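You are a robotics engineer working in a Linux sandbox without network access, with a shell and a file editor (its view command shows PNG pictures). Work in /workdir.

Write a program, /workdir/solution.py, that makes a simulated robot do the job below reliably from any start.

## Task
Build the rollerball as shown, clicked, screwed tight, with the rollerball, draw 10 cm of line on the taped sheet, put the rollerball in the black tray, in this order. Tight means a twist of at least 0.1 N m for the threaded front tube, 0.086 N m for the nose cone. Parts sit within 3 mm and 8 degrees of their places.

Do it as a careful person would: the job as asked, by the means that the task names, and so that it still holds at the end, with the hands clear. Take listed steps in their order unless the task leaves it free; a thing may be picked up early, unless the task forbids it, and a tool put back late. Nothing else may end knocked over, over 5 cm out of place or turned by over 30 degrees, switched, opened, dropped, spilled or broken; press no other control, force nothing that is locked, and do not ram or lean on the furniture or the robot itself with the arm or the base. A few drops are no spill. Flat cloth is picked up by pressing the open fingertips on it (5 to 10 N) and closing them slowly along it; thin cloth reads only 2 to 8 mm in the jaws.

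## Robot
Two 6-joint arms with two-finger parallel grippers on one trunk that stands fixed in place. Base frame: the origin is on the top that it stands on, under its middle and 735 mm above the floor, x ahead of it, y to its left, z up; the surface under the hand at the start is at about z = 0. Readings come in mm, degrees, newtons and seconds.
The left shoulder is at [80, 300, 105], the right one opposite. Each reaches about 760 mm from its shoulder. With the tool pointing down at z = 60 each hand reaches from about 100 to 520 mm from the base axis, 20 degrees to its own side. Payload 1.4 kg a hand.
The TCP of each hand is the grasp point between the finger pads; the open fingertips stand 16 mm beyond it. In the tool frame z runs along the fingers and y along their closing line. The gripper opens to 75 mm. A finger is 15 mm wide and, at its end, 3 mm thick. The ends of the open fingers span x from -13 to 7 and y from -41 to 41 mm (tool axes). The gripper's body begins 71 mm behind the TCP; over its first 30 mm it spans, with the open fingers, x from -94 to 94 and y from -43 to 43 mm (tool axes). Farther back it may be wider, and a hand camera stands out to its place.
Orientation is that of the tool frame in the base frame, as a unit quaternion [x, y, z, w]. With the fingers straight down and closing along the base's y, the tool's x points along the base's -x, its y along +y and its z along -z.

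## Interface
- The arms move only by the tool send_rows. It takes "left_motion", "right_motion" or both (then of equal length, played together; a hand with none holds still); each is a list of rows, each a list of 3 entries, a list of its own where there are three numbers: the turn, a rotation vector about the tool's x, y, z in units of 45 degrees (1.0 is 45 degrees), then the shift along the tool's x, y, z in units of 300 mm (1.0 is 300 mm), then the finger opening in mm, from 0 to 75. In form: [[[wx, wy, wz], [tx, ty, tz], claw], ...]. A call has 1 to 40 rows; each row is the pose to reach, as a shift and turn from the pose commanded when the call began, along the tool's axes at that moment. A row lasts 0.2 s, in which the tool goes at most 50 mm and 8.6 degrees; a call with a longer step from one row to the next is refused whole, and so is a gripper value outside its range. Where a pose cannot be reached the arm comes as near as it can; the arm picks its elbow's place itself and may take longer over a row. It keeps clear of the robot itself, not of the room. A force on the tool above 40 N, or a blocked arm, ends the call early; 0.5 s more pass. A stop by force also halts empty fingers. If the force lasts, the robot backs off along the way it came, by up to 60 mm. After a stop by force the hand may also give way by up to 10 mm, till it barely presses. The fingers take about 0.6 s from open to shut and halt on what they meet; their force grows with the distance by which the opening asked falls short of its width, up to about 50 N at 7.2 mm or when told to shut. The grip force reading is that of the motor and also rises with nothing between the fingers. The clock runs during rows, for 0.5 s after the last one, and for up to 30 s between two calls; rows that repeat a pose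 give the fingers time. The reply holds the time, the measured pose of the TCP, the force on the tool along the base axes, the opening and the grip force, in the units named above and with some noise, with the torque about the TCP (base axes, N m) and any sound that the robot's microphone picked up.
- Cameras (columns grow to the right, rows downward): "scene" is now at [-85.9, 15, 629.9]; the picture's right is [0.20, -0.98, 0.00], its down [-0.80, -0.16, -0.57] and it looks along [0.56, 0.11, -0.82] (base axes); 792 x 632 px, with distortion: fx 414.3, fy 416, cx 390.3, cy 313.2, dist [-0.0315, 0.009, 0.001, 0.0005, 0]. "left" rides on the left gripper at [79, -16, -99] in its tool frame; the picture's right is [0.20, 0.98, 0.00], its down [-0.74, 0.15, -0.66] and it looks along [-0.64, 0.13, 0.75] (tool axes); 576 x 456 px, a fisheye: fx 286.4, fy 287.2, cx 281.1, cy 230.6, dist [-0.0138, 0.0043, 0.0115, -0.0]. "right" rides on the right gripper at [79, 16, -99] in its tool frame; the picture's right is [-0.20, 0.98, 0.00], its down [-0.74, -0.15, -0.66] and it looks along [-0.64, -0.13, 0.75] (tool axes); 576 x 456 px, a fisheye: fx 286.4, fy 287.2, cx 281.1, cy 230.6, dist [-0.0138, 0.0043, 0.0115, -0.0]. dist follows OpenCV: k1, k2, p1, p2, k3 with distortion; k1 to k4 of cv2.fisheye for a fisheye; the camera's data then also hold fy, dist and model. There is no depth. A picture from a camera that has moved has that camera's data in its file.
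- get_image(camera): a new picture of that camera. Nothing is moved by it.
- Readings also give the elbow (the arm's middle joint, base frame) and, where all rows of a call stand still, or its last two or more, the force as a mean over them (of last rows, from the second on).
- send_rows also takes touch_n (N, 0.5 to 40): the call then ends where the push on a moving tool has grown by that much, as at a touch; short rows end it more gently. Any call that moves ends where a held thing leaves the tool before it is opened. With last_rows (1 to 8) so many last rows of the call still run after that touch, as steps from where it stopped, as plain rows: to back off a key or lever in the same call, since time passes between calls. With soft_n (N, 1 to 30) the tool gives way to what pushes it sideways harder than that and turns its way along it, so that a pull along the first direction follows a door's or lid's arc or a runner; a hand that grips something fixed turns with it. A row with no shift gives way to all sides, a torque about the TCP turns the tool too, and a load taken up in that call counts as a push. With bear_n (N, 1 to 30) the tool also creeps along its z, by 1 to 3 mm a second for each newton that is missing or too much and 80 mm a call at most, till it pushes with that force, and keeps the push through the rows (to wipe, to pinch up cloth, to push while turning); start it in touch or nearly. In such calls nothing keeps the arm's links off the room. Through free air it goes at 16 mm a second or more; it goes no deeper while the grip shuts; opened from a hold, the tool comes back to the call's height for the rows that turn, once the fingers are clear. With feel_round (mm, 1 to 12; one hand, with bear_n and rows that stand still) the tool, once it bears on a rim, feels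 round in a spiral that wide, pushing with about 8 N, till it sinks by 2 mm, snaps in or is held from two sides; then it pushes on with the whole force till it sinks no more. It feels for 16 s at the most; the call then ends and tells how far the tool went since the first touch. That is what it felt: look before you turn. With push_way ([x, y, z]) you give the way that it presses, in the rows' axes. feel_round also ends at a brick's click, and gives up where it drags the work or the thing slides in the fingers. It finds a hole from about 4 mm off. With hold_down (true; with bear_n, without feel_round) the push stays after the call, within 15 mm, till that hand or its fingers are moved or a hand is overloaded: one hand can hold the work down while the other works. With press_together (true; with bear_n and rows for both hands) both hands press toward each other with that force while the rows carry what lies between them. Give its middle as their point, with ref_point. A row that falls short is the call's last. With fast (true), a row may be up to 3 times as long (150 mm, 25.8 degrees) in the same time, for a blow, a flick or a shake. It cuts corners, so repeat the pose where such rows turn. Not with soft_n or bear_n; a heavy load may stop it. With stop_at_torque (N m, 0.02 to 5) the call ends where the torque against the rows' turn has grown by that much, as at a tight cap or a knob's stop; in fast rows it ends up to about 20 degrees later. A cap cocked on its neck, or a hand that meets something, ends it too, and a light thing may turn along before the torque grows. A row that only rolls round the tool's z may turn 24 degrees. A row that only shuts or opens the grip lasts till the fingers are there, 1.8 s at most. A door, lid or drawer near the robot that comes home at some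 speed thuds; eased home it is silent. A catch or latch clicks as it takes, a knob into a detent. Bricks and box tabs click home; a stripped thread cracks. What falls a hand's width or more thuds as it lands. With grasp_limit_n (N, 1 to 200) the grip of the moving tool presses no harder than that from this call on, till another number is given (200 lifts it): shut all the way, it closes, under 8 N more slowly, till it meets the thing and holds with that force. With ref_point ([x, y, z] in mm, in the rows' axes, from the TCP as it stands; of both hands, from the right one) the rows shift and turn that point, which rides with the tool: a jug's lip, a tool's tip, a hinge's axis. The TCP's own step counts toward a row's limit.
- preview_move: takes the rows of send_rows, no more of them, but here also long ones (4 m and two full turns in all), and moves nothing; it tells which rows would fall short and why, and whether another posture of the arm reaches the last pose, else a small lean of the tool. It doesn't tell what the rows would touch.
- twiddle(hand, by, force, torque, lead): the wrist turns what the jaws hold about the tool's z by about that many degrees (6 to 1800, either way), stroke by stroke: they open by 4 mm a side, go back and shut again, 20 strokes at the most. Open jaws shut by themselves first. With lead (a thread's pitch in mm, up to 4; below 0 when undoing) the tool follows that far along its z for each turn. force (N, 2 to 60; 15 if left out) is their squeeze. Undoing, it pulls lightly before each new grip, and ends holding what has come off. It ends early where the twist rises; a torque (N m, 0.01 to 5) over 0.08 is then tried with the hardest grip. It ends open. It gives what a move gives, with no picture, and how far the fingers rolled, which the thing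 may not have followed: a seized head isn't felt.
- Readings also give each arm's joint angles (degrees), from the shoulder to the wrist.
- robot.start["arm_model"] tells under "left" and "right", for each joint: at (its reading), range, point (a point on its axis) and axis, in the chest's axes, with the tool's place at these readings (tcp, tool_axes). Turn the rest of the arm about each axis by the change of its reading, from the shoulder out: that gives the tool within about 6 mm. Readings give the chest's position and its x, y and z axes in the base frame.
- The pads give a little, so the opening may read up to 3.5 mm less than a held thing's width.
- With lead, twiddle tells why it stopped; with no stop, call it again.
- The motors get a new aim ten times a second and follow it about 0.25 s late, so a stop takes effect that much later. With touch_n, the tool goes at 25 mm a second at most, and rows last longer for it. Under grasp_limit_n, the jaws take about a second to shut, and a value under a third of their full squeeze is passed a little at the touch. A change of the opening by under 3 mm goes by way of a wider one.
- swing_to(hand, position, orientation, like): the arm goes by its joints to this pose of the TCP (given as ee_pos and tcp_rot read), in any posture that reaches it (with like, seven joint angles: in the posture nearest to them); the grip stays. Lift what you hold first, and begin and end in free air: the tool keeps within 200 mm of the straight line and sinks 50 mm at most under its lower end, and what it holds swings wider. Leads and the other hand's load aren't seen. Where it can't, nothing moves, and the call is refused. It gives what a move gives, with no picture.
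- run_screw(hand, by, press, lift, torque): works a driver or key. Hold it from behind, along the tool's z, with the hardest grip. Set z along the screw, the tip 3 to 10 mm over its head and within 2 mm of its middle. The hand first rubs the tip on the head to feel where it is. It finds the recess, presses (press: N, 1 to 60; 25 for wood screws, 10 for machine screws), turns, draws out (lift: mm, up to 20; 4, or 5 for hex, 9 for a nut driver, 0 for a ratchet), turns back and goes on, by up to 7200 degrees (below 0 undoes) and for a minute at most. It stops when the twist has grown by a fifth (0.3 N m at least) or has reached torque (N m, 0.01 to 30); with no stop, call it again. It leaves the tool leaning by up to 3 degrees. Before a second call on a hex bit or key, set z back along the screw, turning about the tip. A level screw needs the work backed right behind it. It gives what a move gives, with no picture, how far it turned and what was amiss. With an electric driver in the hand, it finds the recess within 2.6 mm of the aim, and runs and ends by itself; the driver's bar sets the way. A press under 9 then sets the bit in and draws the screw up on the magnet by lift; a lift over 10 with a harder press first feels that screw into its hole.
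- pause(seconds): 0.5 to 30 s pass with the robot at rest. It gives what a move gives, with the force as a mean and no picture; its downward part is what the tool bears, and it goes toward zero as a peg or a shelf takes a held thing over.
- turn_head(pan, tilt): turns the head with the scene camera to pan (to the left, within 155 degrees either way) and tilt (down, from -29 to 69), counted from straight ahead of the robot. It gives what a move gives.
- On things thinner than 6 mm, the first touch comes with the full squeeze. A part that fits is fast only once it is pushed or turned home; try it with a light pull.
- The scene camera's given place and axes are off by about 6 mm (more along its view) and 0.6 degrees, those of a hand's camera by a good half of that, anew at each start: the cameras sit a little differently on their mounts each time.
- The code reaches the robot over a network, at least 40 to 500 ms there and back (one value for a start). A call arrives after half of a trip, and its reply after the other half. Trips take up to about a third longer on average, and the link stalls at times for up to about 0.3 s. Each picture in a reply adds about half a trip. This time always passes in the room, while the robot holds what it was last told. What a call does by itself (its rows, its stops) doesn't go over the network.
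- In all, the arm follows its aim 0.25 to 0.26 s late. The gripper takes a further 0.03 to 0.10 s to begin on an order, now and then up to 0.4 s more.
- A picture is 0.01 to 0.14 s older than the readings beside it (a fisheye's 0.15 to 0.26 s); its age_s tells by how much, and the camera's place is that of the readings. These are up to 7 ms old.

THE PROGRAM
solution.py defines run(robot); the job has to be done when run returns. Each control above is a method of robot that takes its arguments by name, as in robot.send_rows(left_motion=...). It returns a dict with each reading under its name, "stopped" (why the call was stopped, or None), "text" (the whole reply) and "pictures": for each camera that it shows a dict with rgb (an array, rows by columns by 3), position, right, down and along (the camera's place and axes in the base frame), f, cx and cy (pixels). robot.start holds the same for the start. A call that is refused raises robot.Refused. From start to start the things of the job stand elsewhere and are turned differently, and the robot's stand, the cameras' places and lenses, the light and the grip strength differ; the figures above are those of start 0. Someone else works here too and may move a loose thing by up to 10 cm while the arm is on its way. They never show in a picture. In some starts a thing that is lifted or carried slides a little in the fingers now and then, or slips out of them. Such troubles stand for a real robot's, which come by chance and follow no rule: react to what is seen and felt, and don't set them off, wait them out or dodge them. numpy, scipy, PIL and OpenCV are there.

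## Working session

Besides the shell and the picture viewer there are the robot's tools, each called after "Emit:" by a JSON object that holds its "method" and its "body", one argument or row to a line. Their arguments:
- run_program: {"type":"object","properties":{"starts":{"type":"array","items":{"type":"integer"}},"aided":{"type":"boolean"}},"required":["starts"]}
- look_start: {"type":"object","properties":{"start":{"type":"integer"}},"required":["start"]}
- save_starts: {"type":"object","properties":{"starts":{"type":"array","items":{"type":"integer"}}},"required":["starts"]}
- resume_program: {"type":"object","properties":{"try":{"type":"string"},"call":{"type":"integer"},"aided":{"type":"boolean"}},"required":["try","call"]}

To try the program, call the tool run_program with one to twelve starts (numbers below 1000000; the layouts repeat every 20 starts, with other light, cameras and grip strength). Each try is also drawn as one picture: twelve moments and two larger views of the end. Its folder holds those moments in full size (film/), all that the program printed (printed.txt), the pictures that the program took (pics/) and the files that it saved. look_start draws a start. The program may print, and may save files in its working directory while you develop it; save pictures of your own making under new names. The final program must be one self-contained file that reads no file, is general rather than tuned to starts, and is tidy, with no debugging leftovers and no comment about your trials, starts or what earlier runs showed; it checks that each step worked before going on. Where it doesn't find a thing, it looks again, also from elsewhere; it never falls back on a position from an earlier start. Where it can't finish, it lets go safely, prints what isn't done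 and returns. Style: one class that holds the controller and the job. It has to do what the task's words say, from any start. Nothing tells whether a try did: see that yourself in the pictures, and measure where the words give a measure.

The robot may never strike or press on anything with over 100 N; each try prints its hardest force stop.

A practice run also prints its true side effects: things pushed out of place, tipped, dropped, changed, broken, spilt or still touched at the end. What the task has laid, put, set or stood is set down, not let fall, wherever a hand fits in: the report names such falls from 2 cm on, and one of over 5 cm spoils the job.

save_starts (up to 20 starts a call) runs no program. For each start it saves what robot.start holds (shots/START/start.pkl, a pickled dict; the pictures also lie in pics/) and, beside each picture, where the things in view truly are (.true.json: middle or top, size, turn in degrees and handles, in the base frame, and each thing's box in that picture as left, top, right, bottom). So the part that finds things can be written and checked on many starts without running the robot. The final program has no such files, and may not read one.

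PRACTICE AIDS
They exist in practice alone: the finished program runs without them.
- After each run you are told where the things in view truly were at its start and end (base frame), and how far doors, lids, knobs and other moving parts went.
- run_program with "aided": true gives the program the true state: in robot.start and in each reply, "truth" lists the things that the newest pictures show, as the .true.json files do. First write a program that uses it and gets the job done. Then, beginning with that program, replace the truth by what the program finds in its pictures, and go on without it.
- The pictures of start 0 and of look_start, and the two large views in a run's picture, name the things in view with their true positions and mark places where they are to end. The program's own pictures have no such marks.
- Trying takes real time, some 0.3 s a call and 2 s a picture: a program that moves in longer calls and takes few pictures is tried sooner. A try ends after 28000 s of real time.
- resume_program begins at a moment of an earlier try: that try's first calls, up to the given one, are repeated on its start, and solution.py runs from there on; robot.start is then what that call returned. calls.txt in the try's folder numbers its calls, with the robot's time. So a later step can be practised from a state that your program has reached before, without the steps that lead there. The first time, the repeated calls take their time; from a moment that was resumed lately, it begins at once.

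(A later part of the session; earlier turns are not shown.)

```bash
cd /workdir/dev; sed -n 1,300p src/42_parts.py
```

```text
    # ------------------------------------------------------------ finding the loose things

    def riders(self):
        """The names of the board and of what is on it."""
        return [name for name, body in self.bodies.items() if not body.held and self.on_board(self.local(name)[:3, 3])]

    def set_board(self, frame):
        """Say where the board is. What is on it goes along."""
        change = frame @ inverse(self.bodies['board'].anchor)
        for name in self.riders():
            self.bodies[name].anchor = change @ self.bodies[name].anchor
        self.place('board', BOARD, frame, 0)

    def on_board(self, points):
        off = carry(inverse(self.bodies['board'].anchor), points)[..., :2]
        return (2 * np.abs(off) < BOARD_SIZE[:2]).all(-1)

    def ground(self, points):
        """The height of what a thing at these points rests on: the table, the board, the tray or the holder."""
        heights = np.full(points.shape[:-1], self.table)
        for name, size, height in SUPPORTS:
            if name in self.bodies:
                frame = self.local(name)
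                over = (2 * np.abs(carry(inverse(frame), points)[..., :2]) < size[:2]).all(-1)
                heights[over] = frame[2, 3] + height
        return heights

    def set_out(self, board):
        """Take the parts that are still to be fitted to stand at their places on the board."""
        self.place('board', BOARD, board, 0)
        self.place('pegs', PEGS, board, 0, margin=0)
        for part in PARTS[len(self.built):]:
            self.expect(part, board @ pose(part.place))

    def expect(self, thing, frame, doubt=2):
        """Say where a thing is thought to stand or lie."""
        spread = (doubt, doubt, 0.1, 0.3, 0.3, 0) if stands(frame) else (0.3, 10, 10, 12, 1, 20 * (thing is PEN))
        self.place(thing.name, thing.solid, frame, spread)

    def lying(self, thing, point, yaw):
        """The pose of a thing that lies with its grip over a point and its top towards yaw."""
        frames = []
        for slope in around(32, 2) if thing.height > 4 * thing.radius else [0]:
            frame = pose((*point[:2], 0), turn(z=yaw) @ turn(y=thing.rest + slope)) @ pose(-thing.grip * UP)
            under = carry(frame, thing.side)
            frames.append(shifted(frame, (self.ground(under) - under[:, 2]).max() * UP))
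        return min(frames, key=lambda frame: carry(frame, thing.centre)[2])

    def sight_board(self, shot, doubt):
        """Measure where the board is, from up to so far off. Tells if it shows there."""
        before, slack = self.frame('board'), self.slack
        for shifts, radius in ((product(around(doubt, 3), around(doubt, 3), [0]), 4),
                               (product(around(4, 1), around(2, 1), around(4, 2)), 1)):
            self.set_board(self.best_move(shot, self.riders(), list(map(pose, shifts)), radius) @ self.frame('board'))
        self.place('board', BOARD, self.frame('board'), (2, 2, 2, 0.4, 0.4, 2))
        if self.fit([shot], ['board'])['board'] > 0.32:
            self.set_board(self.frame('board'))
            return True
        self.set_board(before)
        self.slack = slack
        return False

    def find_board(self):
        """Find the board, and by the parts on it which way round it lies."""
        places = self.frame('holder')[:2, 3] + [(30, 170), (100, 170), (-40, 170), (60, 60), (-60, 60)]
        for shot in self.lookouts(places):
            frame = self.spot_rectangle(shot, BOARD_SIZE, lambda tone: np.clip(tone.warm, 0, 0.5), 480)
            if frame is None:
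                continue
            self.set_out(frame)
            if not self.sight_board(shot, 17):
                continue
            shot = next(self.lookouts([self.frame('board')[:2, 3]]), shot)
            if not self.sight_board(shot, 23):
                continue
            ways, scores = [self.frame('board') @ pose(rotation=turn(z=yaw)) for yaw in (0, 180)], []
            names = ['pegs'] + [part.name for part in PARTS[len(self.built):]]
            for way in ways:
                self.set_out(way)
                scores.append(sum(match(shot, self.outline(shot, name), 3)[1] for name in names))
            self.set_out(ways[np.argmax(scores)])
            return
        raise RuntimeError('the board with the parts was not found')

    def sight(self, thing, radius):
        """Measure from close by where a thing is, from up to radius pixels off."""
        shot, frame = self.look(), self.frame(thing.name)
        if thing is PEN and stands(frame):
            shares = self.fit([shot], ['holder', PEN.name], radius=8)
        elif self.on_board(frame[:3, 3]):
            if not self.sight_board(shot, 6 + radius // 2):
                self.find_board()
                raise RuntimeError('the board is not where it was')
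            self.expect(thing, self.frame(thing.name))
            shares = self.fit([shot], [thing.name], radius=8 if stands(frame) else radius, steady=True)
        else:
            self.expect(thing, frame)
            shares = self.fit([shot], [thing.name], radius=radius)
        if shares[thing.name] < (0.18 if self.caution else 0.27 - thing.faint):
            self.expect(thing, frame)
            raise LookupError(f'the {thing.name} is not where it was expected')

    def likeness(self, shot, thing, frame):
        """How well a thing at a pose agrees with a shot in its edges and colour: above 0 is better than chance."""
        self.expect(thing, frame)
        line, skin = self.outline(shot, thing.name), self.outline(shot, thing.name, thing.skin)
        if min(len(line.points), len(skin.points)) < 6:
            return 0.0
        shift, score = match(shot, line, 6)
        colour = np.median(sample(shot.image, skin.pixels + shift), 0)
        strange = strangeness(tones(colour, self.table_colour), thing)
        shown = min(len(line.points) / (1.5 * thing.height + 4 * thing.radius), 1)
        doubt = 0.1 + clutter(shot, line.pixels + shift) + 0.15 * np.clip(strange - 1, 0, 3)
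        return shown * (score + thing.faint - doubt)

    def hints(self, shot, thing):
        """The cells of each patch on the board or on the table that might be a thing."""
        for ground in (BOARD_SIZE[2], 0):
            covers = set(self.bodies) - {thing.name, 'sheet', 'board' if ground else None}
            grid, tone, shown = self.from_above(shot, ground + min(thing.radius, 6), 1.5, covers)
            shown &= self.on_board(grid) == bool(ground)
            if shown.any():
                yield from (grid[patch] for patch in patches(tone, shown, thing))

    def resting(self, thing, point, yaws):
        """The poses in which a thing may rest with its middle over a point: lying towards yaws, or standing."""
        frames = [self.lying(thing, point + turn(z=yaw)[:, 0] * (thing.grip - thing.centre[2]), yaw) for yaw in yaws]
        return frames if thing.long else frames + [pose((*point[:2], self.ground(point)))]

    def readings(self, shot, thing, cells):
        """The rough poses in which a patch of cells may be a thing."""
        point, axis = cells.mean(0), np.linalg.eigh(np.cov(cells.T))[1][:, -1]
        extent, size = np.ptp(cells @ axis), 2 * np.hypot(thing.skin[:, 2].mean(), thing.radius)
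        if not 0.3 * size < extent < 1.6 * size + 20:
            return []
        if not thing.long:
            return self.resting(thing, point, range(0, 360, 20))
        frames = []
        for way in (axis, -axis):
            end = point - way * (extent + PLUG) / 2
            if thing is PEN:
                frames += self.resting(PEN, point + 25 * way, heading(way) + np.array([0, -3, 3]))
            elif sample(shot.image, self.pixels(shot, end[None])).mean() < 0.6 * self.table_colour.mean():
                frames += self.resting(thing, end + (thing.centre[2] - PLUG / 2) * way, heading(way) + np.array([0, -2, 2]))
        return frames

    def discount(self, shot, thing):
        """Weaken those edges of a shot that the other things account for."""
        self.bodies.pop(thing.name, None)
        known = np.zeros(shot.maps.shape[1:], np.uint8)
        for line in [self.outline(shot, name) for name in self.bodies]:
            for pixel, along in zip(line.pixels + BORDER, line.normals[:, ::-1] * [4, -4]):
                cv2.line(known, np.int32((pixel - along).round()), np.int32((pixel + along).round()), 1, 3)
        shot.maps[:, known > 0] *= 0.2

    def slid(self, shots, thing, frame):
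        """How well the edges in shots fit a thing at best if it is slid a little from a pose, and the pose then."""
        shifts, spot = np.array(list(product(around(16, 1), around(16, 1), [0]))), carry(frame, thing.centre)
        self.expect(thing, frame)
        scores = np.mean([sample(cv2.dilate(match_scores(shot, self.outline(shot, thing.name), 70), None),
                                 self.pixels(shot, spot + shifts) - self.pixels(shot, spot) + 70) for shot in shots], 0)
        return scores.max(), shifted(frame, shifts[scores.argmax()])

    def locate(self, shots, thing, frames):
        """The sighting of a thing, near one of several poses, that fits shots best. Its weight tells how well."""
        rough = sorted((self.slid(shots, thing, frame) for frame in frames), key=lambda one: -one[0])
        found = []
        for edges, frame in rough[:2 * len(shots)] + [one for one in rough[2 * len(shots):] if stands(one[1])]:
            self.expect(thing, frame if stands(frame) else
                        self.lying(thing, carry(frame, thing.grip * UP), bearing(frame)))
            self.fit(shots, [thing.name], radius=3, steady=True)
            frame = self.frame(thing.name)
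            weight = edges + np.mean([self.likeness(shot, thing, frame) for shot in shots]) - 0.25
            found.append(Record(frame=frame, spot=carry(frame, thing.centre), weight=weight * self.has_room(thing, frame)))
        return max(found, key=lambda one: one.weight)

    def sightings(self, shot, thing):
        """All that might be a thing in a shot from high above."""
        self.discount(shot, thing)
        near = [cells for cells in self.hints(shot, thing) if length((cells.mean(0) - self.arm.points[0])[:2]) < 500]
        readings = [self.readings(shot, thing, cells) for cells in near]
        return [self.locate([shot], thing, frames) for frames in readings if frames]

    def has_room(self, thing, frame):
        """Tells if a thing at a pose would be clear of the other things."""
        axis = carry(frame, np.outer(np.linspace(0, thing.height, 9), UP))
        gaps = [body.solid.distance(carry(inverse(self.frame(name)), axis)) for name, body in self.bodies.items()
                if name not in (thing.name, 'sheet', 'board', 'pegs')]
        return np.median(np.min([self.to_bounds(axis) + 10, *gaps], 0)) > 5

    def close_shots(self, spot):
        """Shots of a spot from two sides, as close as the arm has room."""
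        shots, self.opening = [], 24.0
        for side in (-1, 1):
            views = (self.leaning(pose(spot + (0, aside, height), pointing(self.azimuth(spot) + side * yaw, 0)))
                     for aside in (0, -35, -70) for height in (60, 100, 140, 190) for yaw in (35, 20, 50, 5))
            view = next((view for view in views if self.roomy(view)), None)
            if view is not None:
                self.fly(view)
                shots.append(self.look())
                self.register(shots[-1], ['board'] if self.on_board(spot) else ['sheet', 'holder'])
                self.from_above(shots[-1], 0, 3)
        return shots

    def confirm(self, shots, thing, frames, least=0.07):
        """Tells if shots show a thing in one of several poses. If so, it is taken to be there."""
        scores = [np.mean([self.likeness(shot, thing, frame) for shot in shots]) for frame in frames if shots]
        if max(scores, default=-1) < least:
            return False
        self.expect(thing, frames[np.argmax(scores)])
        self.fit(shots, [thing.name], radius=6)
        return True

    def perches(self, thing):
        """Where a thing may have dropped into: the pen in its holder, a part on the pen or on its peg."""
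        if thing is PEN:
            return [[self.frame('holder') @ pose(BARREL_FOOT * UP)]]
        heights = [thing.seat + thing.turns] + [thing.mouth] * int(thing.mouth < self.pen_top())
        on_pen = [self.frame(PEN.name) @ pose(height * UP) for height in heights]
        return [on_pen, [self.frame('board') @ pose(thing.place)]]

    def likeliest(self, sightings, last):
        """The sighting that most shots agree with, near a last place and not checked yet; or None."""
        def votes(one):
            support = sum(max([0] + [other.weight for other in seen if length(other.spot - one.spot) < 12])
                          for seen in sightings)
            checks = sum(length(one.spot - spot) < 20 for spot in self.checked)
            return support * 0.3 ** checks * 200 / (200 + length(one.spot[:2] - last[:2])) + one.weight / 100

        best = max((one for seen in sightings for one in seen), key=votes, default=None)
        return best if best and votes(best) > 0.1 else None

    def check(self, thing, spot):
        """Look for a thing at a spot from close by. Tells if it is there."""
        self.checked.append(spot)
        self.bodies.pop(thing.name, None)
        shots = self.close_shots(spot)
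        for shot in shots:
            self.discount(shot, thing)
        points = spot + list(product(around(9, 9), around(9, 9), [0]))
        frames = [frame for point in points[np.unique(self.ground(points), return_index=True)[1]]
                  for frame in self.resting(thing, point, range(0, 360, 3 if thing.long else 10))]
        best = shots and self.locate(shots, thing, frames)
        if not best or best.weight < 0.19 - self.caution / 200:
            return False
        self.expect(thing, best.frame)
        return True

    def search(self, thing):
        """Look all over the table for a thing, and check the likeliest spots from close by."""
        last = self.last_seen
        for frames in self.perches(thing):
            self.expect(thing, frames[0])
            if length(last[:2] - frames[0][:2, 3]) < 30:
                shots = self.close_shots(carry(frames[0], thing.height * UP))
                if self.confirm(shots, thing, frames, 0.07 - thing.sunk * self.caution / 120):
                    return
        if 'tray' not in self.bodies:
            self.find_tray()
        places = self.frame('holder')[:2, 3] + list(product((-50, 30, 110), (-130, -30, 70, 170)))
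        places = places[length(places - self.arm.points[0, :2]) > 190]
        places = places[np.argsort(length(places - last[:2]))] + self.caution * np.array([-2, 2])
        seen = []
        for first in range(0, len(places), 4):
            seen += [self.sightings(shot, thing) for shot in self.lookouts(places[first:first + 4])]
            for _ in range(2):
                one = self.likeliest(seen, last)
                if one and self.check(thing, one.spot):
                    return
        raise LookupError(f'the {thing.name} was not found')

    # ------------------------------------------------------------ picking up and laying down

    def holds(self, thing):
        return self.opening == 0 and 1.4 * thing.radius - 1 < self.gap < 2 * thing.radius + 1.5

    def pitch(self, thing):
        """By how much the tool is tilted to the thing it holds: 0 is from its top, 90 from its side."""
        axis = self.local(thing.name)[:3, 2]
        return np.degrees(np.arctan2(-axis[0], -axis[2]))

    def grasp(self, thing, way, frame=None):
        """The tool's pose that grips a thing at a yaw to its bearing and a tilt, just off the ground."""
        frame = self.frame(thing.name) if frame is None else frame
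        from_above = stands(frame) and thing is not PEN
        point = carry(frame, (thing.grip if from_above else max(thing.grip, 7)) * UP)
        goal = pose(point, pointing(bearing(frame) + way[0], way[1])) @ pose(-TIPS if from_above else -PADS)
        lowest = carry(goal, [(6.5, 0, 15), (-4.4, 0, 16)])[:, 2].min()
        return shifted(goal, max(0, self.ground(point) + (2.5 if thing is PEN else 1.3) - lowest) * UP)

    def lying_ways(self, thing):
        """The grips on a lying thing that serve: to draw with the pen, to hold a part upright."""
        return [(0, 30), (180, -30)] if thing is PEN else [(0, -35), (0, -30), (0, -24)]

    def ways(self, thing):
        """The ways to grip a thing where it is, the best first."""
        frame = self.frame(thing.name)
        azimuth = self.azimuth(frame[:3, 3])
        if not stands(frame):
```

```bash
cd /workdir/dev; sed -n 300,560p src/42_parts.py; cat src/44_pen.py src/49_run.py
```

```text
        if not stands(frame):
            return self.lying_ways(thing) + [(yaw, tilt) for tilt in (0, 15, -15, 30) for yaw in (0, 180)]
        if thing is PEN:
            return sorted(((yaw, tilt) for yaw in range(0, 360, 60) for tilt in (55, 45)),
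                          key=lambda way: abs(wrapped(bearing(frame) + way[0] - azimuth - 25)))
        tilts = {0, 5, thing.tilt} | ({22, 30, 40, 50} if thing.grip > 10 else set())
        ways = sorted(((yaw, tilt) for yaw in range(-70, 71, 10) for tilt in tilts),
                      key=lambda way: abs(way[0]) + 4 * abs(way[1] - thing.tilt) * (1 + (way[1] < thing.tilt)))
        return [(min(azimuth, 0) + yaw - bearing(frame), tilt) for yaw, tilt in ways]

    def pick(self, thing):
        """Come down over a thing, measuring its place on the way, grip it and lift it."""
        standing = stands(self.frame(thing.name))

        def hover(way):
            if standing:
                return shifted(self.grasp(thing, way), (thing.height - thing.grip + 15) * UP)
            return max((shifted(self.grasp(thing, (way[0], tilt)), 60 * UP) for tilt in (0, way[1])),
                       key=lambda goal: min(self.room(self.lifted(goal)), 0))

        self.rise()
        self.opening = 2 * thing.radius + (16 if standing and thing is not PEN else 22)
        way = self.choose([way for way in self.ways(thing) if way not in self.blocked],
                          lambda way: (self.grasp(thing, way), self.lifted(hover(way))), [thing.name])
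        self.fly(hover(way))
        self.sight(thing, 25)
        if not standing:
            self.travel(self.leaning(shifted(self.grasp(thing, way), 30 * UP)))
        goal = shifted(self.grasp(thing, way), 4 * UP)
        if self.caution:
            self.lower(goal, stage=20)
            if self.tool()[2, 3] > goal[2, 3] + 4:
                self.blocked.append(way)
                raise LookupError(f'the hand met something on its way to the {thing.name}')
        self.move(goal)
        self.grip(thing, way)

    def grip(self, thing, way):
        """With the fingers round a thing, measure its place again, shut them and lift it."""
        self.sight(thing, 6)
        self.settle(shifted(self.grasp(thing, way), 4 * UP))
        self.lower(self.grasp(thing, way), touch=4)
        if self.reply['left_contact_force'][2] > 6:
            self.move(shifted(self.tool(), self.reply['left_contact_force'][2] / 6 * UP))
        self.set_fingers(0)
        if not self.holds(thing):
            raise LookupError(f'the fingers missed the {thing.name}')
        self.take(thing)
        self.move(shifted(self.tool(), (40 if thing is PEN else 25) * UP), stride=10)

    def take(self, thing):
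        """The fingers have shut on a thing, which centres it between them."""
        held = inverse(self.tool()) @ self.frame(thing.name)
        pitch = np.degrees(np.arctan2(-held[0, 2], -held[2, 2]))
        grip = carry(held, thing.grip * UP) * [1, 0, 1]
        self.place(thing.name, thing.solid, pose(grip, turn(y=180 + pitch)) @ pose(-thing.grip * UP),
                   (2, 0.02, 1.5, 0.3, 2, 0), held=True)
        self.load = thing

    def follow_slide(self, shot, thing):
        """Find how far a long thing has slid along itself and swung in the fingers."""
        tool, held = self.tool(), self.local(thing.name)
        back = inverse(tool @ held)
        moves = [tool @ turned(held, turn(y=swing), PADS) @ pose(slide * UP) @ back
                 for swing in around(30, 2) for slide in around(min(30, int(thing.height * 0.7)), 2)]
        held = inverse(tool) @ self.best_move(shot, [thing.name], moves, 3, bias=0.06) @ tool @ held
        self.place(thing.name, thing.solid, held, (1.5, 0.5, 1.5, 1, 1, 0), held=True)

    def watch(self, thing, others=()):
        """Measure how a held thing sits in the fingers, and where other things are."""
        shot = self.look()
        if thing is PEN or (self.caution and not others and thing.height > 4 * thing.radius):
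            self.follow_slide(shot, thing)
        self.fit([shot], [*others, thing.name], radius=6)
        return shot

    def carrying(self, thing, along, point, yaw, lean=0):
        """The tool's pose that brings a spot on a held thing's axis to a point, leaning towards yaw."""
        return pose(point, turn(z=yaw) @ turn(y=lean)) @ pose(-along * UP) @ inverse(self.local(thing.name))

    def lay(self, thing):
        """Lay a held thing on the sheet, turned so that it can be gripped in a way that serves.

        It would roll away, so if possible the fingers stay round it while the hand tilts to the new grip.
        """
        self.watch(thing)
        point, pitch = self.frame('sheet')[:3, 3] + (10, 15, 0), self.pitch(thing)
        flipped = bool(pitch < 0)
        way = self.lying_ways(thing)[flipped and thing is PEN]

        def laying(yaw, above):
            spot = carry(self.lying(thing, point, yaw), thing.grip * UP) + above * UP
            return self.carrying(thing, thing.grip, spot, yaw + 180 * flipped, -thing.rest if flipped else thing.rest)

        yaw = self.choose(
            self.azimuth(point) + np.array([-90, -80, -100, -70, 90, 80, 100, 70]),
            lambda yaw: (laying(yaw, 1), laying(yaw, 50), self.grasp(thing, way, self.lying(thing, point, yaw))))
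        self.fly(laying(yaw, 50))
        self.lower(laying(yaw, -4), touch=4, stage=30)
        left = self.frame(thing.name)
        self.set_fingers(2 * thing.radius + 7)
        self.expect(thing, self.lying(thing, carry(left, thing.grip * UP), heading(left[:3, 2])))
        if flipped and thing is not PEN:
            self.move(shifted(self.tool(), 25 * UP))
            return
        tilts = np.linspace(pitch - (-thing.rest if flipped else thing.rest), way[1], 12)
        self.send([shifted(self.grasp(thing, (way[0], tilt)), 3 * UP) for tilt in tilts])
        self.grip(thing, way)

    def fetch(self, thing, least, most):
        """Get a thing into the hand at a pitch within limits; if need be, lay it down and grip it anew."""
        for _ in range(3):
            if not self.load:
                self.pick(thing)
            if thing is PEN:
                self.headroom = 75
            if least < (abs(self.pitch(thing)) if thing is PEN else self.pitch(thing)) < most:
                return
            self.lay(thing)
        raise RuntimeError(f'the {thing.name} could not be gripped in a way that serves')

    # ------------------------------------------------------------ building

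    def pen_top(self):
        return max([BARREL_LENGTH] + [part.seat + part.height for part in self.built])

    def on_pen(self, part):
        """Where a part's lower end is in the pen's frame."""
        return carry(inverse(self.frame(PEN.name)), self.frame(part.name)[:3, 3])

    def over_pen(self, part, height, yaw, off=(0, 0)):
        """The tool's pose that holds a part upright with its lower end on the pen's axis, or a little off it."""
        on_pen = min(height, self.pen_top())
        point = carry(self.frame(PEN.name), on_pen * UP) + turn(z=yaw) @ (*off, height - on_pen)
        return self.carrying(part, 0, point, yaw)

    def foot(self, part):
        return self.local(part.name)[:3, 3]

    def aim(self, part, height, yaw, off):
        """Bring a held part's lower end over the pen, until the camera shows it there."""
        for _ in range(5):
            self.watch(part, ['sheet', 'holder', PEN.name])
            goal = self.over_pen(part, height, yaw, off)
            wrong = self.frame(part.name)[:3, 3] - carry(goal, self.foot(part))
            if length(wrong[:2]) < 0.8 and abs(wrong[2]) < 3:
                return
            self.settle(self.leaning(goal, self.foot(part)))

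    def click_in(self, yaw):
        """Push the refill in the barrel until it snaps: first harder, then holding it higher up."""
        for higher in (0, 10):
            if 'snap' in self.sounds or self.on_pen(REFILL)[2] > REFILL.stop + (12 if higher else 50):
                return
            if higher:
                self.set_fingers(20)
                self.expect(REFILL, self.frame(PEN.name) @ pose(REFILL.seat * UP))
                self.move(shifted(self.tool(), higher * UP))
                self.set_fingers(0)
                self.take(REFILL)
            self.lower(self.over_pen(REFILL, REFILL.stop - 8, yaw), self.foot(REFILL), touch=14)

    def release(self, part):
        """Let go of a part on the pen, and see that it stays there. A click or a thread tells that by itself."""
        self.set_fingers(2 * part.radius + 14)
        frame = self.frame(PEN.name) @ pose((part.seat + part.turns) * UP)
        shows = part is REFILL or part.turns or part.sunk or self.likeness(self.look(), part, frame) > 0
        self.place(part.name, part.solid, frame, 0)
        if 'thud' in self.sounds or not shows:
            raise LookupError(f'the {part.name} does not show on the pen')

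    def put_on(self, part):
        """Lower a held part into its place on the pen and let go of it."""
        top = self.pen_top()
        self.rise()
        if self.caution:
            self.watch(part)
        leeway = 2.5 + (part.stop - part.seat - part.turns) * (self.pitch(part) > 40)
        yaw = self.choose(
            self.azimuth(self.frame(PEN.name)[:3, 3]) + np.array(around(80, 20)),
            lambda yaw: (self.over_pen(part, part.stop, yaw), self.leaning(self.over_pen(part, top + 16, yaw))),
            [PEN.name])
        self.travel(self.leaning(self.over_pen(part, top + 16, yaw), self.foot(part)))
        for tries, off in enumerate(((0, 0), (0, 0), (1.8, 0), (-1.8, 0), (0, 1.2), (0, -1.2), (3.5, 0), (-3.5, 0))):
            self.aim(part, top + 4 + tries, yaw, off)
            if part.mouth < top:
                self.lower(self.over_pen(part, part.mouth + 5, yaw, off), self.foot(part), stage=30)
                if self.on_pen(part)[2] < top - 3:
                    self.aim(part, part.mouth + 3, yaw, off)
            self.sounds = ''
            self.lower(self.over_pen(part, part.stop - 2, yaw, off), self.foot(part))
            if part is REFILL:
                self.click_in(yaw)
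            self.watch(part, ['sheet', 'holder', PEN.name])
            if 'snap' in self.sounds if part is REFILL else self.on_pen(part)[2] < part.stop + leeway:
                self.release(part)
                return
            lift = top + 6 + tries - self.on_pen(part)[2]
            self.move(self.leaning(shifted(self.tool(), lift * UP), self.foot(part)))
        raise RuntimeError(f'the {part.name} did not go on')

    def twist(self, angle, lead=0.0, **options):
        """Turn the hand clockwise about the upright through the fingertips. Tells if it was stopped."""
        tool = self.tool()
        tips = carry(tool, TIPS[2] * UP)
        return self.send([shifted(turned(tool, turn(z=-done), tips), -lead * done / 360 * UP)
                          for done in np.linspace(0, angle, int(angle / 8) + 2)[1:]], **options)

    def upright_over(self, part, height, yaw):
        """The tool's pose, along the pen's axis, that grips a part whose lower end is at a height."""
        point = carry(self.frame('holder'), (BARREL_FOOT + height + part.grip) * UP)
        return self.leaning(pose(point, pointing(yaw, 0)) @ pose(-TIPS[2] * UP))

    def regrip(self, part, height, force):
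        """Let go of a part on the pen, turn the wrist back and take hold of it again."""
        self.set_fingers(2 * part.radius + 14)
        back = (self.joints[5] - 100) * 1.1
        self.command([pose(rotation=turn(z=angle)) for angle in np.linspace(0, back, int(abs(back) / 23) + 2)[1:]])
        self.settle(self.upright_over(part, height, heading(self.tool()[:3, 1]) - 90), 1)
        self.set_fingers(0, force)
        if not self.holds(part):
            raise LookupError(f'the fingers missed the {part.name} on the pen')

    def screw(self, part):
        """Run a part down its thread with a light grip, then twist it tight with a hard one."""
        goal = self.upright_over(part, part.stop, self.azimuth(self.frame('holder')[:3, 3]))
        if length(angles(goal @ inverse(self.tool()))) > 25:
            self.fly(goal)
        self.move(goal)
        done, stopped = 0, False
        while not (stopped and done > 360 * (part.turns - 1.5)):
            if done > 360 * (part.turns + 3):
                raise RuntimeError(f'the thread of the {part.name} did not take')
            self.regrip(part, part.seat + max(part.turns - done / 360, 0), 25)
            before = heading(self.tool()[:3, 1])
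            stopped = self.twist(225, lead=1, stop_at_torque=0.1)
            done += max((before - heading(self.tool()[:3, 1]) + 20) % 360 - 20, 90)
        self.regrip(part, part.seat, 200)
        twists = [0]
        while np.mean(twists[-2:]) < TIGHT:
            if len(twists) > 30:
                raise RuntimeError(f'the {part.name} did not get tight')
            self.twist(6)
            twists.append(self.reply['left_moment'][2])
        self.set_fingers(2 * part.radius + 14)

    def fit_part(self, part):
        """Put a part on the pen, unless it has fallen into its place, and screw it tight if it has a thread."""
        if self.load or part is REFILL or length(self.on_pen(part) - (part.seat + part.turns) * UP) > 6:
            self.fetch(part, -10, 85)
            self.put_on(part)
        if part.turns:
            self.screw(part)
        del self.bodies[part.name]
        self.built.append(part)
        self.stand_pen()

    # ------------------------------------------------------------ using the pen

    def stroke(self, side):
        """Draw a line along the sheet, so far beside its middle. Tells where it begins and ends."""
        sheet = self.frame('sheet')
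        along = sheet[:3, 0] * np.sign(sheet[0, 0])
        start, end = (sheet[:3, 3] + way * STROKE / 2 * along + side * np.cross(UP, along) for way in (-1, 1))

        options = [(yaw, lean) for lean in (172, 165, 158) for yaw in (-105, -112, -98)]
        if self.pitch(PEN) < 0:
            options = [(yaw, lean) for lean in (-172, -165, -158) for yaw in (0, 30, -30, 60)]

        def writing(option):
            return [self.carrying(PEN, PEN_LENGTH, point, self.azimuth(sheet[:3, 3]) + option[0], option[1])
                    for point in (start + 35 * UP, start, end)]

        self.rise()
        for _ in range(2):
            self.watch(PEN)
            hover, first, _ = writing(self.choose(options, writing))
            self.travel(hover)
        self.lower(shifted(first, -15 * UP), touch=3, stage=25)
        tool, ends = self.tool(), [carry(self.frame(PEN.name), PEN_LENGTH * UP)]
        self.send([shifted(tool, (end - start) * k) for k in np.linspace(-0.12, 1, 29).clip(0)],
                  bear_n=3, push_way=(self.read[:3, :3].T @ -UP).tolist())
        ends.append(carry(self.frame(PEN.name), PEN_LENGTH * UP))
        self.move(shifted(self.tool(), 30 * UP))
        return [np.r_[tip[:2], sheet[2, 3]] for tip in ends]

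    def inked(self, start, end):
        """How much of a line shows between two points of the sheet, seen from one side or both."""
        along = unit(end - start)
        across = np.cross(UP, along)
        grid = ((start + end) / 2 + np.arange(-80, 80, 0.5)[:, None, None] * along
                + np.arange(-16, 16, 0.25)[:, None] * across)
        ink = np.zeros(80, bool)
        for side in (70, -70):
            self.travel(self.leaning(pose(start + 80 * along + side * across + 115 * UP, pointing(heading(along), 0))))
            shot = self.look()
            self.fit([shot], ['sheet'], radius=8)
            strip = sample(shot.image, self.pixels(shot, grid)).mean(2).reshape(80, 4, -1).mean(1)
            valley = np.minimum(strip[:, :-20], strip[:, 20:]) - strip[:, 10:-10]
            ink |= valley.max(1) > 0.1 * np.median(strip)
            if 2 * ink.sum() >= LINE:
                break
        return 2 * ink.sum()

    def draw(self):
        """Take the pen in a writing grip, draw a line on a free lane of the sheet and measure it."""
        self.fetch(PEN, 105, 138)
        if self.inked(*self.stroke(next(self.lanes))) < LINE:
            raise RuntimeError('the line is too short')

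    def find_tray(self):
        """Find the black tray. Gives the shot that shows it."""
        places = self.frame('holder')[:2, 3] + [(120, 0), (120, -110), (110, 80), (50, -60), (50, 80)]
        for shot in self.lookouts(places):
            frame = self.spot_rectangle(shot, TRAY_SIZE, lambda tone: np.clip(-tone.light, 0, 0.8), 560)
            if frame is not None and self.align_tray(shot, frame, 8):
                return shot
        raise RuntimeError('the black tray was not found')

    def align_tray(self, shot, frame, doubt):
        """Fit the tray's long sides to a shot, up to so far beside a pose. Tells if they are there."""
        self.place('tray', TRAY, frame, 0)
        moves = [frame @ pose((0, y, 0), turn(z=yaw)) @ inverse(frame)
                 for y in around(doubt, 2) for yaw in around(12, 2)]
        self.place('tray', TRAY, self.best_move(shot, ['tray'], moves, 3) @ frame, (2, 2, 0.3, 0.1, 0.1, 1))
        self.fit([shot], ['tray'], radius=3, steady=True)
        return match(shot, self.outline(shot, 'tray'), 2)[1] > 0.47 - self.caution / 150

    def in_tray(self):
        """Tells if the pen is thought to lie with both its ends in the tray."""
        ends = carry(inverse(self.frame('tray')) @ self.frame(PEN.name), np.outer((0, PEN_LENGTH), UP))
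        return (np.abs(ends) < (TRAY_SIZE[0] / 2, TRAY_SIZE[1] / 2 - 2, 20)).all()

    def put_away(self):
        """Lay the pen along the middle of the tray, and see from above that it lies there."""
        def laying(yaw, height):
            tray = self.frame('tray')
            lean = np.copysign(90, self.pitch(PEN))
            return self.carrying(PEN, PEN_LENGTH / 2, tray[:3, 3] + height * UP, heading(tray[:3, 0]) + yaw, lean)

        self.find_tray()
        if not self.load and self.in_tray():
            return
        self.fetch(PEN, 80, 138)
        yaws = (0, 180) if self.frame('tray')[1, 0] < 0 else (180, 0)
        yaw = self.choose(yaws, lambda yaw: (laying(yaw, 14), laying(yaw, 45)))
        self.fly(laying(yaw, 45))
        if not self.align_tray(self.watch(PEN), self.frame('tray'), 16):
            raise RuntimeError('the tray is not where it was')
        self.settle(laying(yaw, 32))
        self.lower(laying(yaw, 9), touch=4, stage=25)
        left = self.frame(PEN.name)
        self.set_fingers(28)
        self.expect(PEN, self.lying(PEN, carry(left, PEN.grip * UP), heading(left[:3, 2])))
        self.rise()
        self.opening = 75.0
        share = self.fit([self.find_tray()], [PEN.name], radius=14, steady=True)[PEN.name]
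        if share < 0.28 or not self.in_tray():
            raise LookupError('the pen does not show in the tray')

    # ------------------------------------------------------------ the whole job

    def recover(self, thing):
        """After a trouble, get the hand clear, and search for the thing if it is lost."""
        if not self.load:
            self.headroom = HEADROOM
            self.set_fingers(max(self.gap, 2 * thing.radius + 14))
        self.rise()
        if self.last_seen is not None:
            self.search(thing)
            self.last_seen = None

    def attempt(self, step, thing):
        """Do a step with a thing, and after a trouble try it again. Tells if it got done.

        A LookupError means that the thing is not where it was thought to be.
        """
        self.last_seen, self.checked, self.blocked = None, [], []
        for tries in range(TRIES):
            self.caution = min(4 * tries, 12)
            try:
                if tries and thing:
                    self.recover(thing)
                step()
                return True
            except (RuntimeError, LookupError, ValueError) as trouble:
                print(f'Trouble: {trouble}.')
                if isinstance(trouble, LookupError) and thing and self.last_seen is None and not self.load:
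                    self.last_seen = self.frame(thing.name)[:3, 3]
        return False

    def set_down(self):
        """Lower what the hand holds until it touches the sheet, and let go of it."""
        if self.load:
            spot = self.frame('sheet')[:3, 3]
            goal = pose(spot, pointing(self.azimuth(spot), 0))
            self.fly(shifted(goal, 110 * UP))
            self.lower(shifted(goal, 15 * UP), touch=4, stage=30)
            self.set_fingers(40)

    def withdraw(self):
        """Open the hand and lift it clear."""
        self.set_fingers(max(self.gap, 30))
        self.headroom = HEADROOM
        self.rise()

    def run(self):
        steps = [('finding the sheet and the barrel', self.calibrate, None),
                 ('finding the parts', self.find_board, None),
                 *((f'fitting the {part.name}', partial(self.fit_part, part), part) for part in PARTS),
                 ('drawing the line', self.draw, PEN), ('putting the rollerball in the tray', self.put_away, PEN)]
        while steps and self.attempt(*steps[0][1:]):
            steps.pop(0)
        self.attempt(self.set_down, None)
        self.attempt(self.withdraw, None)
        print('Not done: ' + ', '.join(step[0] for step in steps) + '.' if steps else 'The job is done.')


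def run(robot):
    Job(robot).run()
```

```bash
cd /workdir/dev; cat sim.py; cat t54.py; cat hook.py; cat y8.py; grep -n "def hand_balls" -A22 src/20_solids.py
```

```text
"""kinematic dry run: no pictures, perfect knowledge; checks that every step finds a way and reports path clearance"""
import sys,glob,pickle,numpy as np
from k1 import truth
ns={}; exec(''.join(open(f).read() for f in sorted(glob.glob('src/*.py'))),ns); globals().update(ns); ns['print']=lambda *a:None
np.set_printoptions(precision=0,suppress=True)
class Rb: start=pickle.load(open('../shots/0/start.pkl','rb')); Refused=KeyError
class Sim(Job):
    def __init__(s,T):
        Job.__init__(s,Rb); s.table=0; s.cur=None; s.notes=[]; s.worst={}; s.T=T
        B=T['rollerball']['centre']; s.place('holder',HOLDER,pose((*B[:2],0)),0); s.place('sheet',SHEET,pose((B[0]+20,B[1]-135,0)),0); s.stand_pen()
        s.S,s.H=s.frame('sheet'),s.frame('holder'); s.cur=Record(name='calib',radius=5); s.calibrate()
        n=len(list(s.lookouts(s.H[:2,3]+np.array([(30, 170), (100, 170), (-40, 170), (60, 60), (-60, 60)])))); s.notes.append(f'boardlooks{n}')
        s.notes.append('traylooks%d'%sum(s.room(s.leaning(pose((x,y,196),pointing(min(s.azimuth((x,y)),20),8))),s.bodies)>0 for x,y in s.H[:2,3]+np.array([(120, 0), (120, -110), (110, 80), (50, -60), (50, 80)])))
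        b=T['pen parts board']; s.notes.append('overboard%d'%len(list(s.lookouts([b['centre'][:2]])))); s.set_out(pose((*b['centre'][:2],0),turn(z=b['yaw'])))
        c=T['nose cone']
        if c['tilt']>45: s.expect(PARTS[-1],s.lying(PARTS[-1],np.array(c['centre']),getattr(Sim,'yaw',43)))
    def command(s,rows,**o):
        if len(rows)>40: s.notes.append('ROWS')
        base=s.read
        for st in rows:
            g=s.opening; goal=base@st; s.joints,short=joints_for(s.arm,goal,s.joints); s.read=forward(s.arm,s.joints)[0]
            import inspect; fn=[f.function for f in inspect.stack(0)]; fn=[f for f in fn if f in('pick','put_on','screw','lay','stroke','inked','put_away','lookouts','calibrate','inspect','set_down','withdraw')][0]
            s.gap=g if g else 2*s.cur.radius-1
            if 'holder' not in s.bodies: continue
            P=s.posture; s.posture=lambda g:s.joints; op=s.opening; s.opening=s.gap
            r=s.room(s.read,[s.cur.name,'tray']+([PEN.name] if fn in('put_on','screw') else [])); s.posture=P; s.opening=op
            if s.bodies.get(s.cur.name) and s.bodies[s.cur.name].held and fn not in('pick',):
                e=carry(s.frame(s.cur.name),[(0,0,0),(0,0,s.cur.height)])[:,2].min()
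                if e<-1 and 'touch_n' not in o and 'bear_n' not in o and 'grasp_limit_n' not in o: s.notes.append(f'LOW {fn}')
            k=(s.cur.name[-5:],fn)
            if 'touch_n' in o and fn in('lay','stroke','put_away'): continue
            if r<-4.5 and r<s.worst.get(k,0) and 'grasp_limit_n' not in o: s.worst[k]=round(r)
            if short>3: s.worst[k+('short',)]=max(round(short),s.worst.get(k+('short',),0))
        s.sounds='snap'; s.reply={'stopped':'x' if 'stop_at_torque' in o else None,'left_moment':[0,0,1],'left_contact_force':[0,0,0]}
    def look(s): return Record(name=0)
    def register(s,*a): pass
    def spot_sheet(s,shot): s.place('sheet',SHEET,s.S,0); return True
    def spot_holder(s,shot): s.place('holder',HOLDER,s.H,0); return True
    def in_tray(s): return not s.load
    def sight(s,*a): pass
    def watch(s,*a): pass
    def align_tray(s,*a): return True
    def fit(s,shots,names,**k): return {n:1 for n in names}
    def solve(s,*a,**k): pass
    def inked(s,start,end):
        along=unit(end-start)
        for side in(70,-70): s.travel(s.leaning(pose(start+80*along+side*np.cross(UP,along)+115*UP,pointing(heading(along),0))))
        return 120
    def choose(s,options,plan,spared=()):
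        options=list(options); o=Job.choose(s,options,plan,spared); r=min(s.room(g,spared) for g in plan(o)); i=[str(x) for x in options].index(str(o))
        import inspect
        if i or r<0: s.notes.append(f"{s.cur.name[-4:]}.{inspect.stack(0)[1].function}#{i}"+(f"t{o[1]}" if isinstance(o,tuple) else '')+(f"r{r:.0f}" if r<0 else ''))
        return o
    def find_tray(s):
        next(s.lookouts(s.frame('holder')[:2,3]+[(120,0)])); t=s.T['tray']; s.place('tray',TRAY,pose((*t['top'][:2],0),turn(z=t['yaw'])),0)
    def likeness(s,*a): return 1
    def go(s):
        try:
            if len(sys.argv)>2: s.built=list(PARTS); [s.bodies.pop(p.name) for p in PARTS]; s.stand_pen()
            for p in PARTS[len(s.built):]: s.cur=p; s.fit_part(p)
            s.cur=PEN
            if len(sys.argv)>2:
                pt=s.frame('sheet')[:3,3]+(10,-30,0); s.expect(PEN,s.lying(PEN,pt,s.azimuth(pt)+float(sys.argv[2]))); s.notes=[]
            s.draw(); s.notes.append(f'pitch{s.pitch(PEN):.0f}'); s.put_away(); s.withdraw()
        except RuntimeError as e:
            import traceback; s.notes.append(f'FAIL {s.cur.name} {e} {[f.name for f in traceback.extract_tb(e.__traceback__)][1:]}')
if __name__=='__main__':
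  for n in eval(sys.argv[1]):
    j=Sim(truth(n)); j.go(); print(n,*dict.fromkeys(j.notes),j.worst,flush=True)
from t35 import *
for run in ('038_start702','038_start707','038_start719'):
  job,M=staged(run,7); L=job.L; h=job.frame('holder')[:3,3]; worst=[]
  for i,e in enumerate(L):
    if e[0]!='send_rows': continue
    job.note(e[2]); T=job.tool(); b=hand_balls(job.gap); p=carry(T,b[:,:3]); d=np.maximum(218+p[:,1]-h[1],p[:,2]-28)-b[:,3]; k=d.argmin(); worst.append((d[k].round(1),i,(p[k]-h).round().tolist(),b[k].tolist()))
  print(run,*sorted(worst)[:2],sep='\n')
for t in L[-1][2].get('truth',[])+[t for e in L for t in e[2].get('truth',[])]:
  if ('brush' in t['name'] or 'caddy' in t['name']) and t['name'] not in globals().setdefault('seen',set()): seen.add(t['name']); print(t['name'],np.array(t['centre'])-(270,360,0),t.get('size'),t['yaw'])


# ================= dev hooks
import pickle, sys, os, time, traceback
np.set_printoptions(precision=2, suppress=True, linewidth=200)
class Tap:
    def __init__(s, r): s.r=r; s.log=[('start',{},r.start)]; s.start=r.start; s.Refused=r.Refused; s.truth={t['name']:t for t in r.start.get('truth',[])}
    def __getattr__(s, name):
        def f(**kw):
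            rep=getattr(s.r,name)(**kw); s.log.append((name,kw,rep))
            if name=='get_image': s.truth.update({t['name']:t for t in rep.get('truth',[])})
            return rep
        return f
def overlay(job, shot, names, tag):
    im=(255*(shot.image[...,::-1]/255)**0.75).astype(np.uint8); k=2
    im=cv2.resize(im,None,fx=k,fy=k,interpolation=cv2.INTER_CUBIC)
    for n in names:
        for u in job.outline(shot,n).pixels:
            x,y=np.int32(((u+.5)*k-.5).round()); im[y,x]=(255,0,255) if n not in ('sheet','holder','rollerball','board','tray','fingers') else (0,0,255) if n!='rollerball' else (0,255,255)
    im=np.ascontiguousarray(im[::-1,::-1]); cv2.putText(im,tag,(300,900),0,0.6,(0,255,255),1)
    job.nfit=getattr(job,'nfit',0)+1; cv2.imwrite(f'fit_{job.nfit:03d}.jpg',im,[1,92])
class Dev(Job):
    def fit(self, shots, names, *a, **kw):
        r=Job.fit(self,shots,names,*a,**kw)
        if len(shots)==1 and not getattr(self,'quiet',0):
            tag=' '.join(f'{n.split()[-1]} {v:.2f}' for n,v in r.items()); overlay(self,shots[-1],names,tag)
            if min(r.values())<0.4: print(f'  fit{self.nfit} c{len(self.robot.log)-1}',tag,'slack',self.slack)
        return r
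    def recover(self,thing):
        print('  recover',thing.name,'c',len(self.robot.log)-1,'fit',self.nfit,'held' if self.load else '')
        Job.recover(self,thing)
        t=self.robot.truth.get({'brass weight':'brass balance weight'}.get(thing.name,thing.name)); f=self.frame(thing.name)
        print('NOTE  ->',thing.name[-4:],'c',len(self.robot.log)-1,carry(f,thing.height/2*UP).round(),'S' if stands(f) else round(bearing(f)),t and (t['centre'],t['tilt'],t['yaw']))
    def watch(self,thing,others=()):
        s=Job.watch(self,thing,others)
        print('  held',thing.name[-5:],'c',len(self.robot.log)-1,'fit',self.nfit,self.local(thing.name)[:3,3].round(1),round(self.pitch(thing),1),self.gap,(self.on_pen(thing)-thing.stop*UP).round(1) if others else '')
        return s
    def confirm(self,shots,thing,frames,*a):
        sc=[np.mean([self.likeness(s,thing,f) for s in shots]) for f in frames if shots]
        print('  confirm',thing.name[-5:],'c',len(self.robot.log)-1,len(shots),[(*frames[k][:3,3].round().tolist(),'S' if stands(frames[k]) else round(bearing(frames[k])),round(float(sc[k]),2)) for k in np.argsort(sc)[::-1][:3]])
        return Job.confirm(self,shots,thing,frames,*a)
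    def check(self,thing,spot):
        self.best=None; r=Job.check(self,thing,spot); b=self.best
        print('  check',thing.name[-5:],'c',len(self.robot.log)-1,'fit',self.nfit,spot.round(),r,b and (b.spot.round(),'S' if stands(b.frame) else round(bearing(b.frame)),round(float(b.weight),2))); return r
    def locate(self,*a):
        self.quiet=True; self.best=Job.locate(self,*a); self.quiet=False; return self.best
    def release(self,part):
        def lk(shot,thing,frame):
            r=Job.likeness(self,shot,thing,frame); overlay(self,shot,[thing.name],'release'); print('NOTE' if r<0.1 else ' ','shows',thing.name[-5:],round(float(r),2),'fit',self.nfit); return r
        self.likeness=lk
        try: Job.release(self,part)
        finally: del self.likeness
    def inked(self,*a): r=Job.inked(self,*a); print('line',r); return r
    def align_tray(self,shot,*a):
        r=Job.align_tray(self,shot,*a); print('  tray',self.frame('tray')[:3,3],round(heading(self.frame('tray')[:3,0]),1),round(match(shot,self.outline(shot,'tray'),2)[1],2)); return r
    def screw(self,part):
        n=len(self.robot.log); Job.screw(self,part); print('  tight',len(self.robot.log)-n,[e[2]['left_moment'][2] for e in self.robot.log[-7:]])
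def run(robot):
    tap=Tap(robot); job=Dev(tap)
    t0=time.time(); out=sys.stdout; sys.stdout=open('out.txt','w') if type(robot).__name__!='R' else out
    try: MAIN(job)
    except Exception as e: print('GAVE UP c',len(tap.log),repr(e),[(f.name,f.lineno) for f in traceback.extract_tb(e.__traceback__)][-4:],'gap',job.gap)
    finally:
        print('calls',len(tap.log),'pics',sum(e[0]=='get_image' for e in tap.log),'t',job.reply['time'],'cpu',round(time.process_time()),'real',round(time.time()-t0))
        if sys.stdout is not out:
            sys.stdout.close(); sys.stdout=out; print(*[l[:90] for l in dict.fromkeys(open('out.txt').read().split('\n')) if l.startswith(('GAVE','calls','line','NOTE','Trouble','Not done','The job'))],sep='\n')
        if type(robot).__name__!='R': pickle.dump(tap.log,open('log.pkl','wb'))
MAIN=lambda job: job.run()
import random,inspect
def MAIN(job):
    rnd=random.Random(str(job.robot.start['left_ee_pos'])+str(job.robot.start['left_contact_force']))
    things=PARTS+[PEN]; plan={t.name:rnd.choice(['mid','mid','rise','rise','over']) for t in rnd.sample(things,2)}

    send=job.send
    def drop():
        t=job.load; print('NOTE drop',t.name,plan.pop(t.name),job.frame(t.name)[:3,3].round(),'c',len(job.robot.log))
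        z=[[0,0,0],[0,0,0]]
        job.robot.send_rows(left_motion=[z+[2*t.radius+12]]*3); job.robot.send_rows(left_motion=[[[0,0,0],[0,0,-.01],2*t.radius+12]]*2); job.command([np.eye(4)]*3)
    def send2(poses,**o):
        fn=[f.function for f in inspect.stack(0)]; w=plan.get(job.load.name) if job.load else None
        if w=='mid' and 'travel' in fn and len(poses)>2: send(poses[:len(poses)//2]); drop()
        r=send(poses,**o)
        if w=='rise' and 'rise' in fn: drop()
        if w=='over' and 'lower' in fn and ('put_on' in fn or 'stroke' in fn): drop()
        return r
    job.send=send2
    job.run()
110:def hand_balls(gap):
111-    """Balls (x, y, z, radius) that cover the fingers, the gripper and its camera with room to spare."""
112-    balls = [(x, y, -86, 20) for x in (-79, -50, -20, 5) for y in (-28, 0, 28)]
113-    balls += [(79, -16, -99, 23), (45, -8, -95, 18), (-43, 0, -135, 40)]
114-    for z in (15, 10, 4, -4, -14, -25, -36, -47, -58, -68):
115-        edge, thickness = finger_width(z)
116-        radius = min(1 + (15 - z) / 5, 5)
117-        balls += [(x, side * (gap / 2 + out), z, radius) for side in (-1, 1)
118-                  for x in np.linspace(edge, 6.5, int(3 - edge / 8)) for out in (0, thickness + (5 - radius) * 0.6)]
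119-    return np.array(balls)
120-
121-
```

```bash
cd /workdir/dev; for s in 15 25 30 35; do sed -i "s/\[:3, 3\] + (10, [0-9]*, 0), self.pitch/[:3, 3] + (10, $s, 0), self.pitch/" src/42_parts.py; echo "== $s"; timeout 250 python3 sim.py "[0,4,6,7,19]" ; done; grep -n "+ (10, " src/42_parts.py
```

```text
== 15
0 boardlooks5 traylooks5 overboard1 ight.pick#4t13 ball.lay#4 pitch120 {}
4 boardlooks5 traylooks5 overboard1 fill.pick#63t40 band.pick#7t10 tube.pick#2t12 ball.lay#4 pitch120 {}
6 alib.calibrate#1 boardlooks5 traylooks5 overboard1 ball.lay#4 pitch120 {}
7 alib.calibrate#2 boardlooks4 traylooks5 overboard1 band.pick#34t0r-1 ball.pick#1t45 ball.lay#2r-4 pitch120 {}
19 boardlooks5 traylooks5 overboard1 ball.lay#5 ball.stroke#1t172 pitch120 {}
== 25
0 boardlooks5 traylooks5 overboard1 ight.pick#4t13 ball.lay#4 pitch120 {}
4 boardlooks5 traylooks5 overboard1 fill.pick#63t40 band.pick#7t10 tube.pick#2t12 ball.lay#4 pitch120 {}
6 alib.calibrate#1 boardlooks5 traylooks5 overboard1 ball.lay#2 pitch120 {}
7 alib.calibrate#2 boardlooks4 traylooks5 overboard1 band.pick#34t0r-1 ball.pick#1t45 ball.lay#0r-4 pitch120 {}
19 boardlooks5 traylooks5 overboard1 ball.lay#5 ball.stroke#1t172 pitch120 {('rball', 'stroke'): -5}
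== 30
0 boardlooks5 traylooks5 overboard1 ight.pick#4t13 ball.lay#2 pitch120 {}
4 boardlooks5 traylooks5 overboard1 fill.pick#63t40 band.pick#7t10 tube.pick#2t12 ball.lay#4 pitch120 {}
6 alib.calibrate#1 boardlooks5 traylooks5 overboard1 ball.lay#2 pitch120 {}
7 alib.calibrate#2 boardlooks4 traylooks5 overboard1 band.pick#34t0r-1 ball.pick#1t45 ball.lay#0r-4 pitch120 {}
19 boardlooks5 traylooks5 overboard1 ball.lay#5 ball.stroke#1t172 pitch120 {('rball', 'stroke'): -5}
== 35
0 boardlooks5 traylooks5 overboard1 ight.pick#4t13 ball.lay#2 pitch120 {}
4 boardlooks5 traylooks5 overboard1 fill.pick#63t40 band.pick#7t10 tube.pick#2t12 ball.lay#4 pitch120 {}
6 alib.calibrate#1 boardlooks5 traylooks5 overboard1 pitch120 {}
7 alib.calibrate#2 boardlooks4 traylooks5 overboard1 band.pick#34t0r-1 ball.pick#1t45 ball.lay#2r-4 pitch120 {}
19 boardlooks5 traylooks5 overboard1 ball.lay#5 ball.stroke#1t172 pitch120 {('rball', 'stroke'): -5}
386:        point, pitch = self.frame('sheet')[:3, 3] + (10, 35, 0), self.pitch(thing)
```

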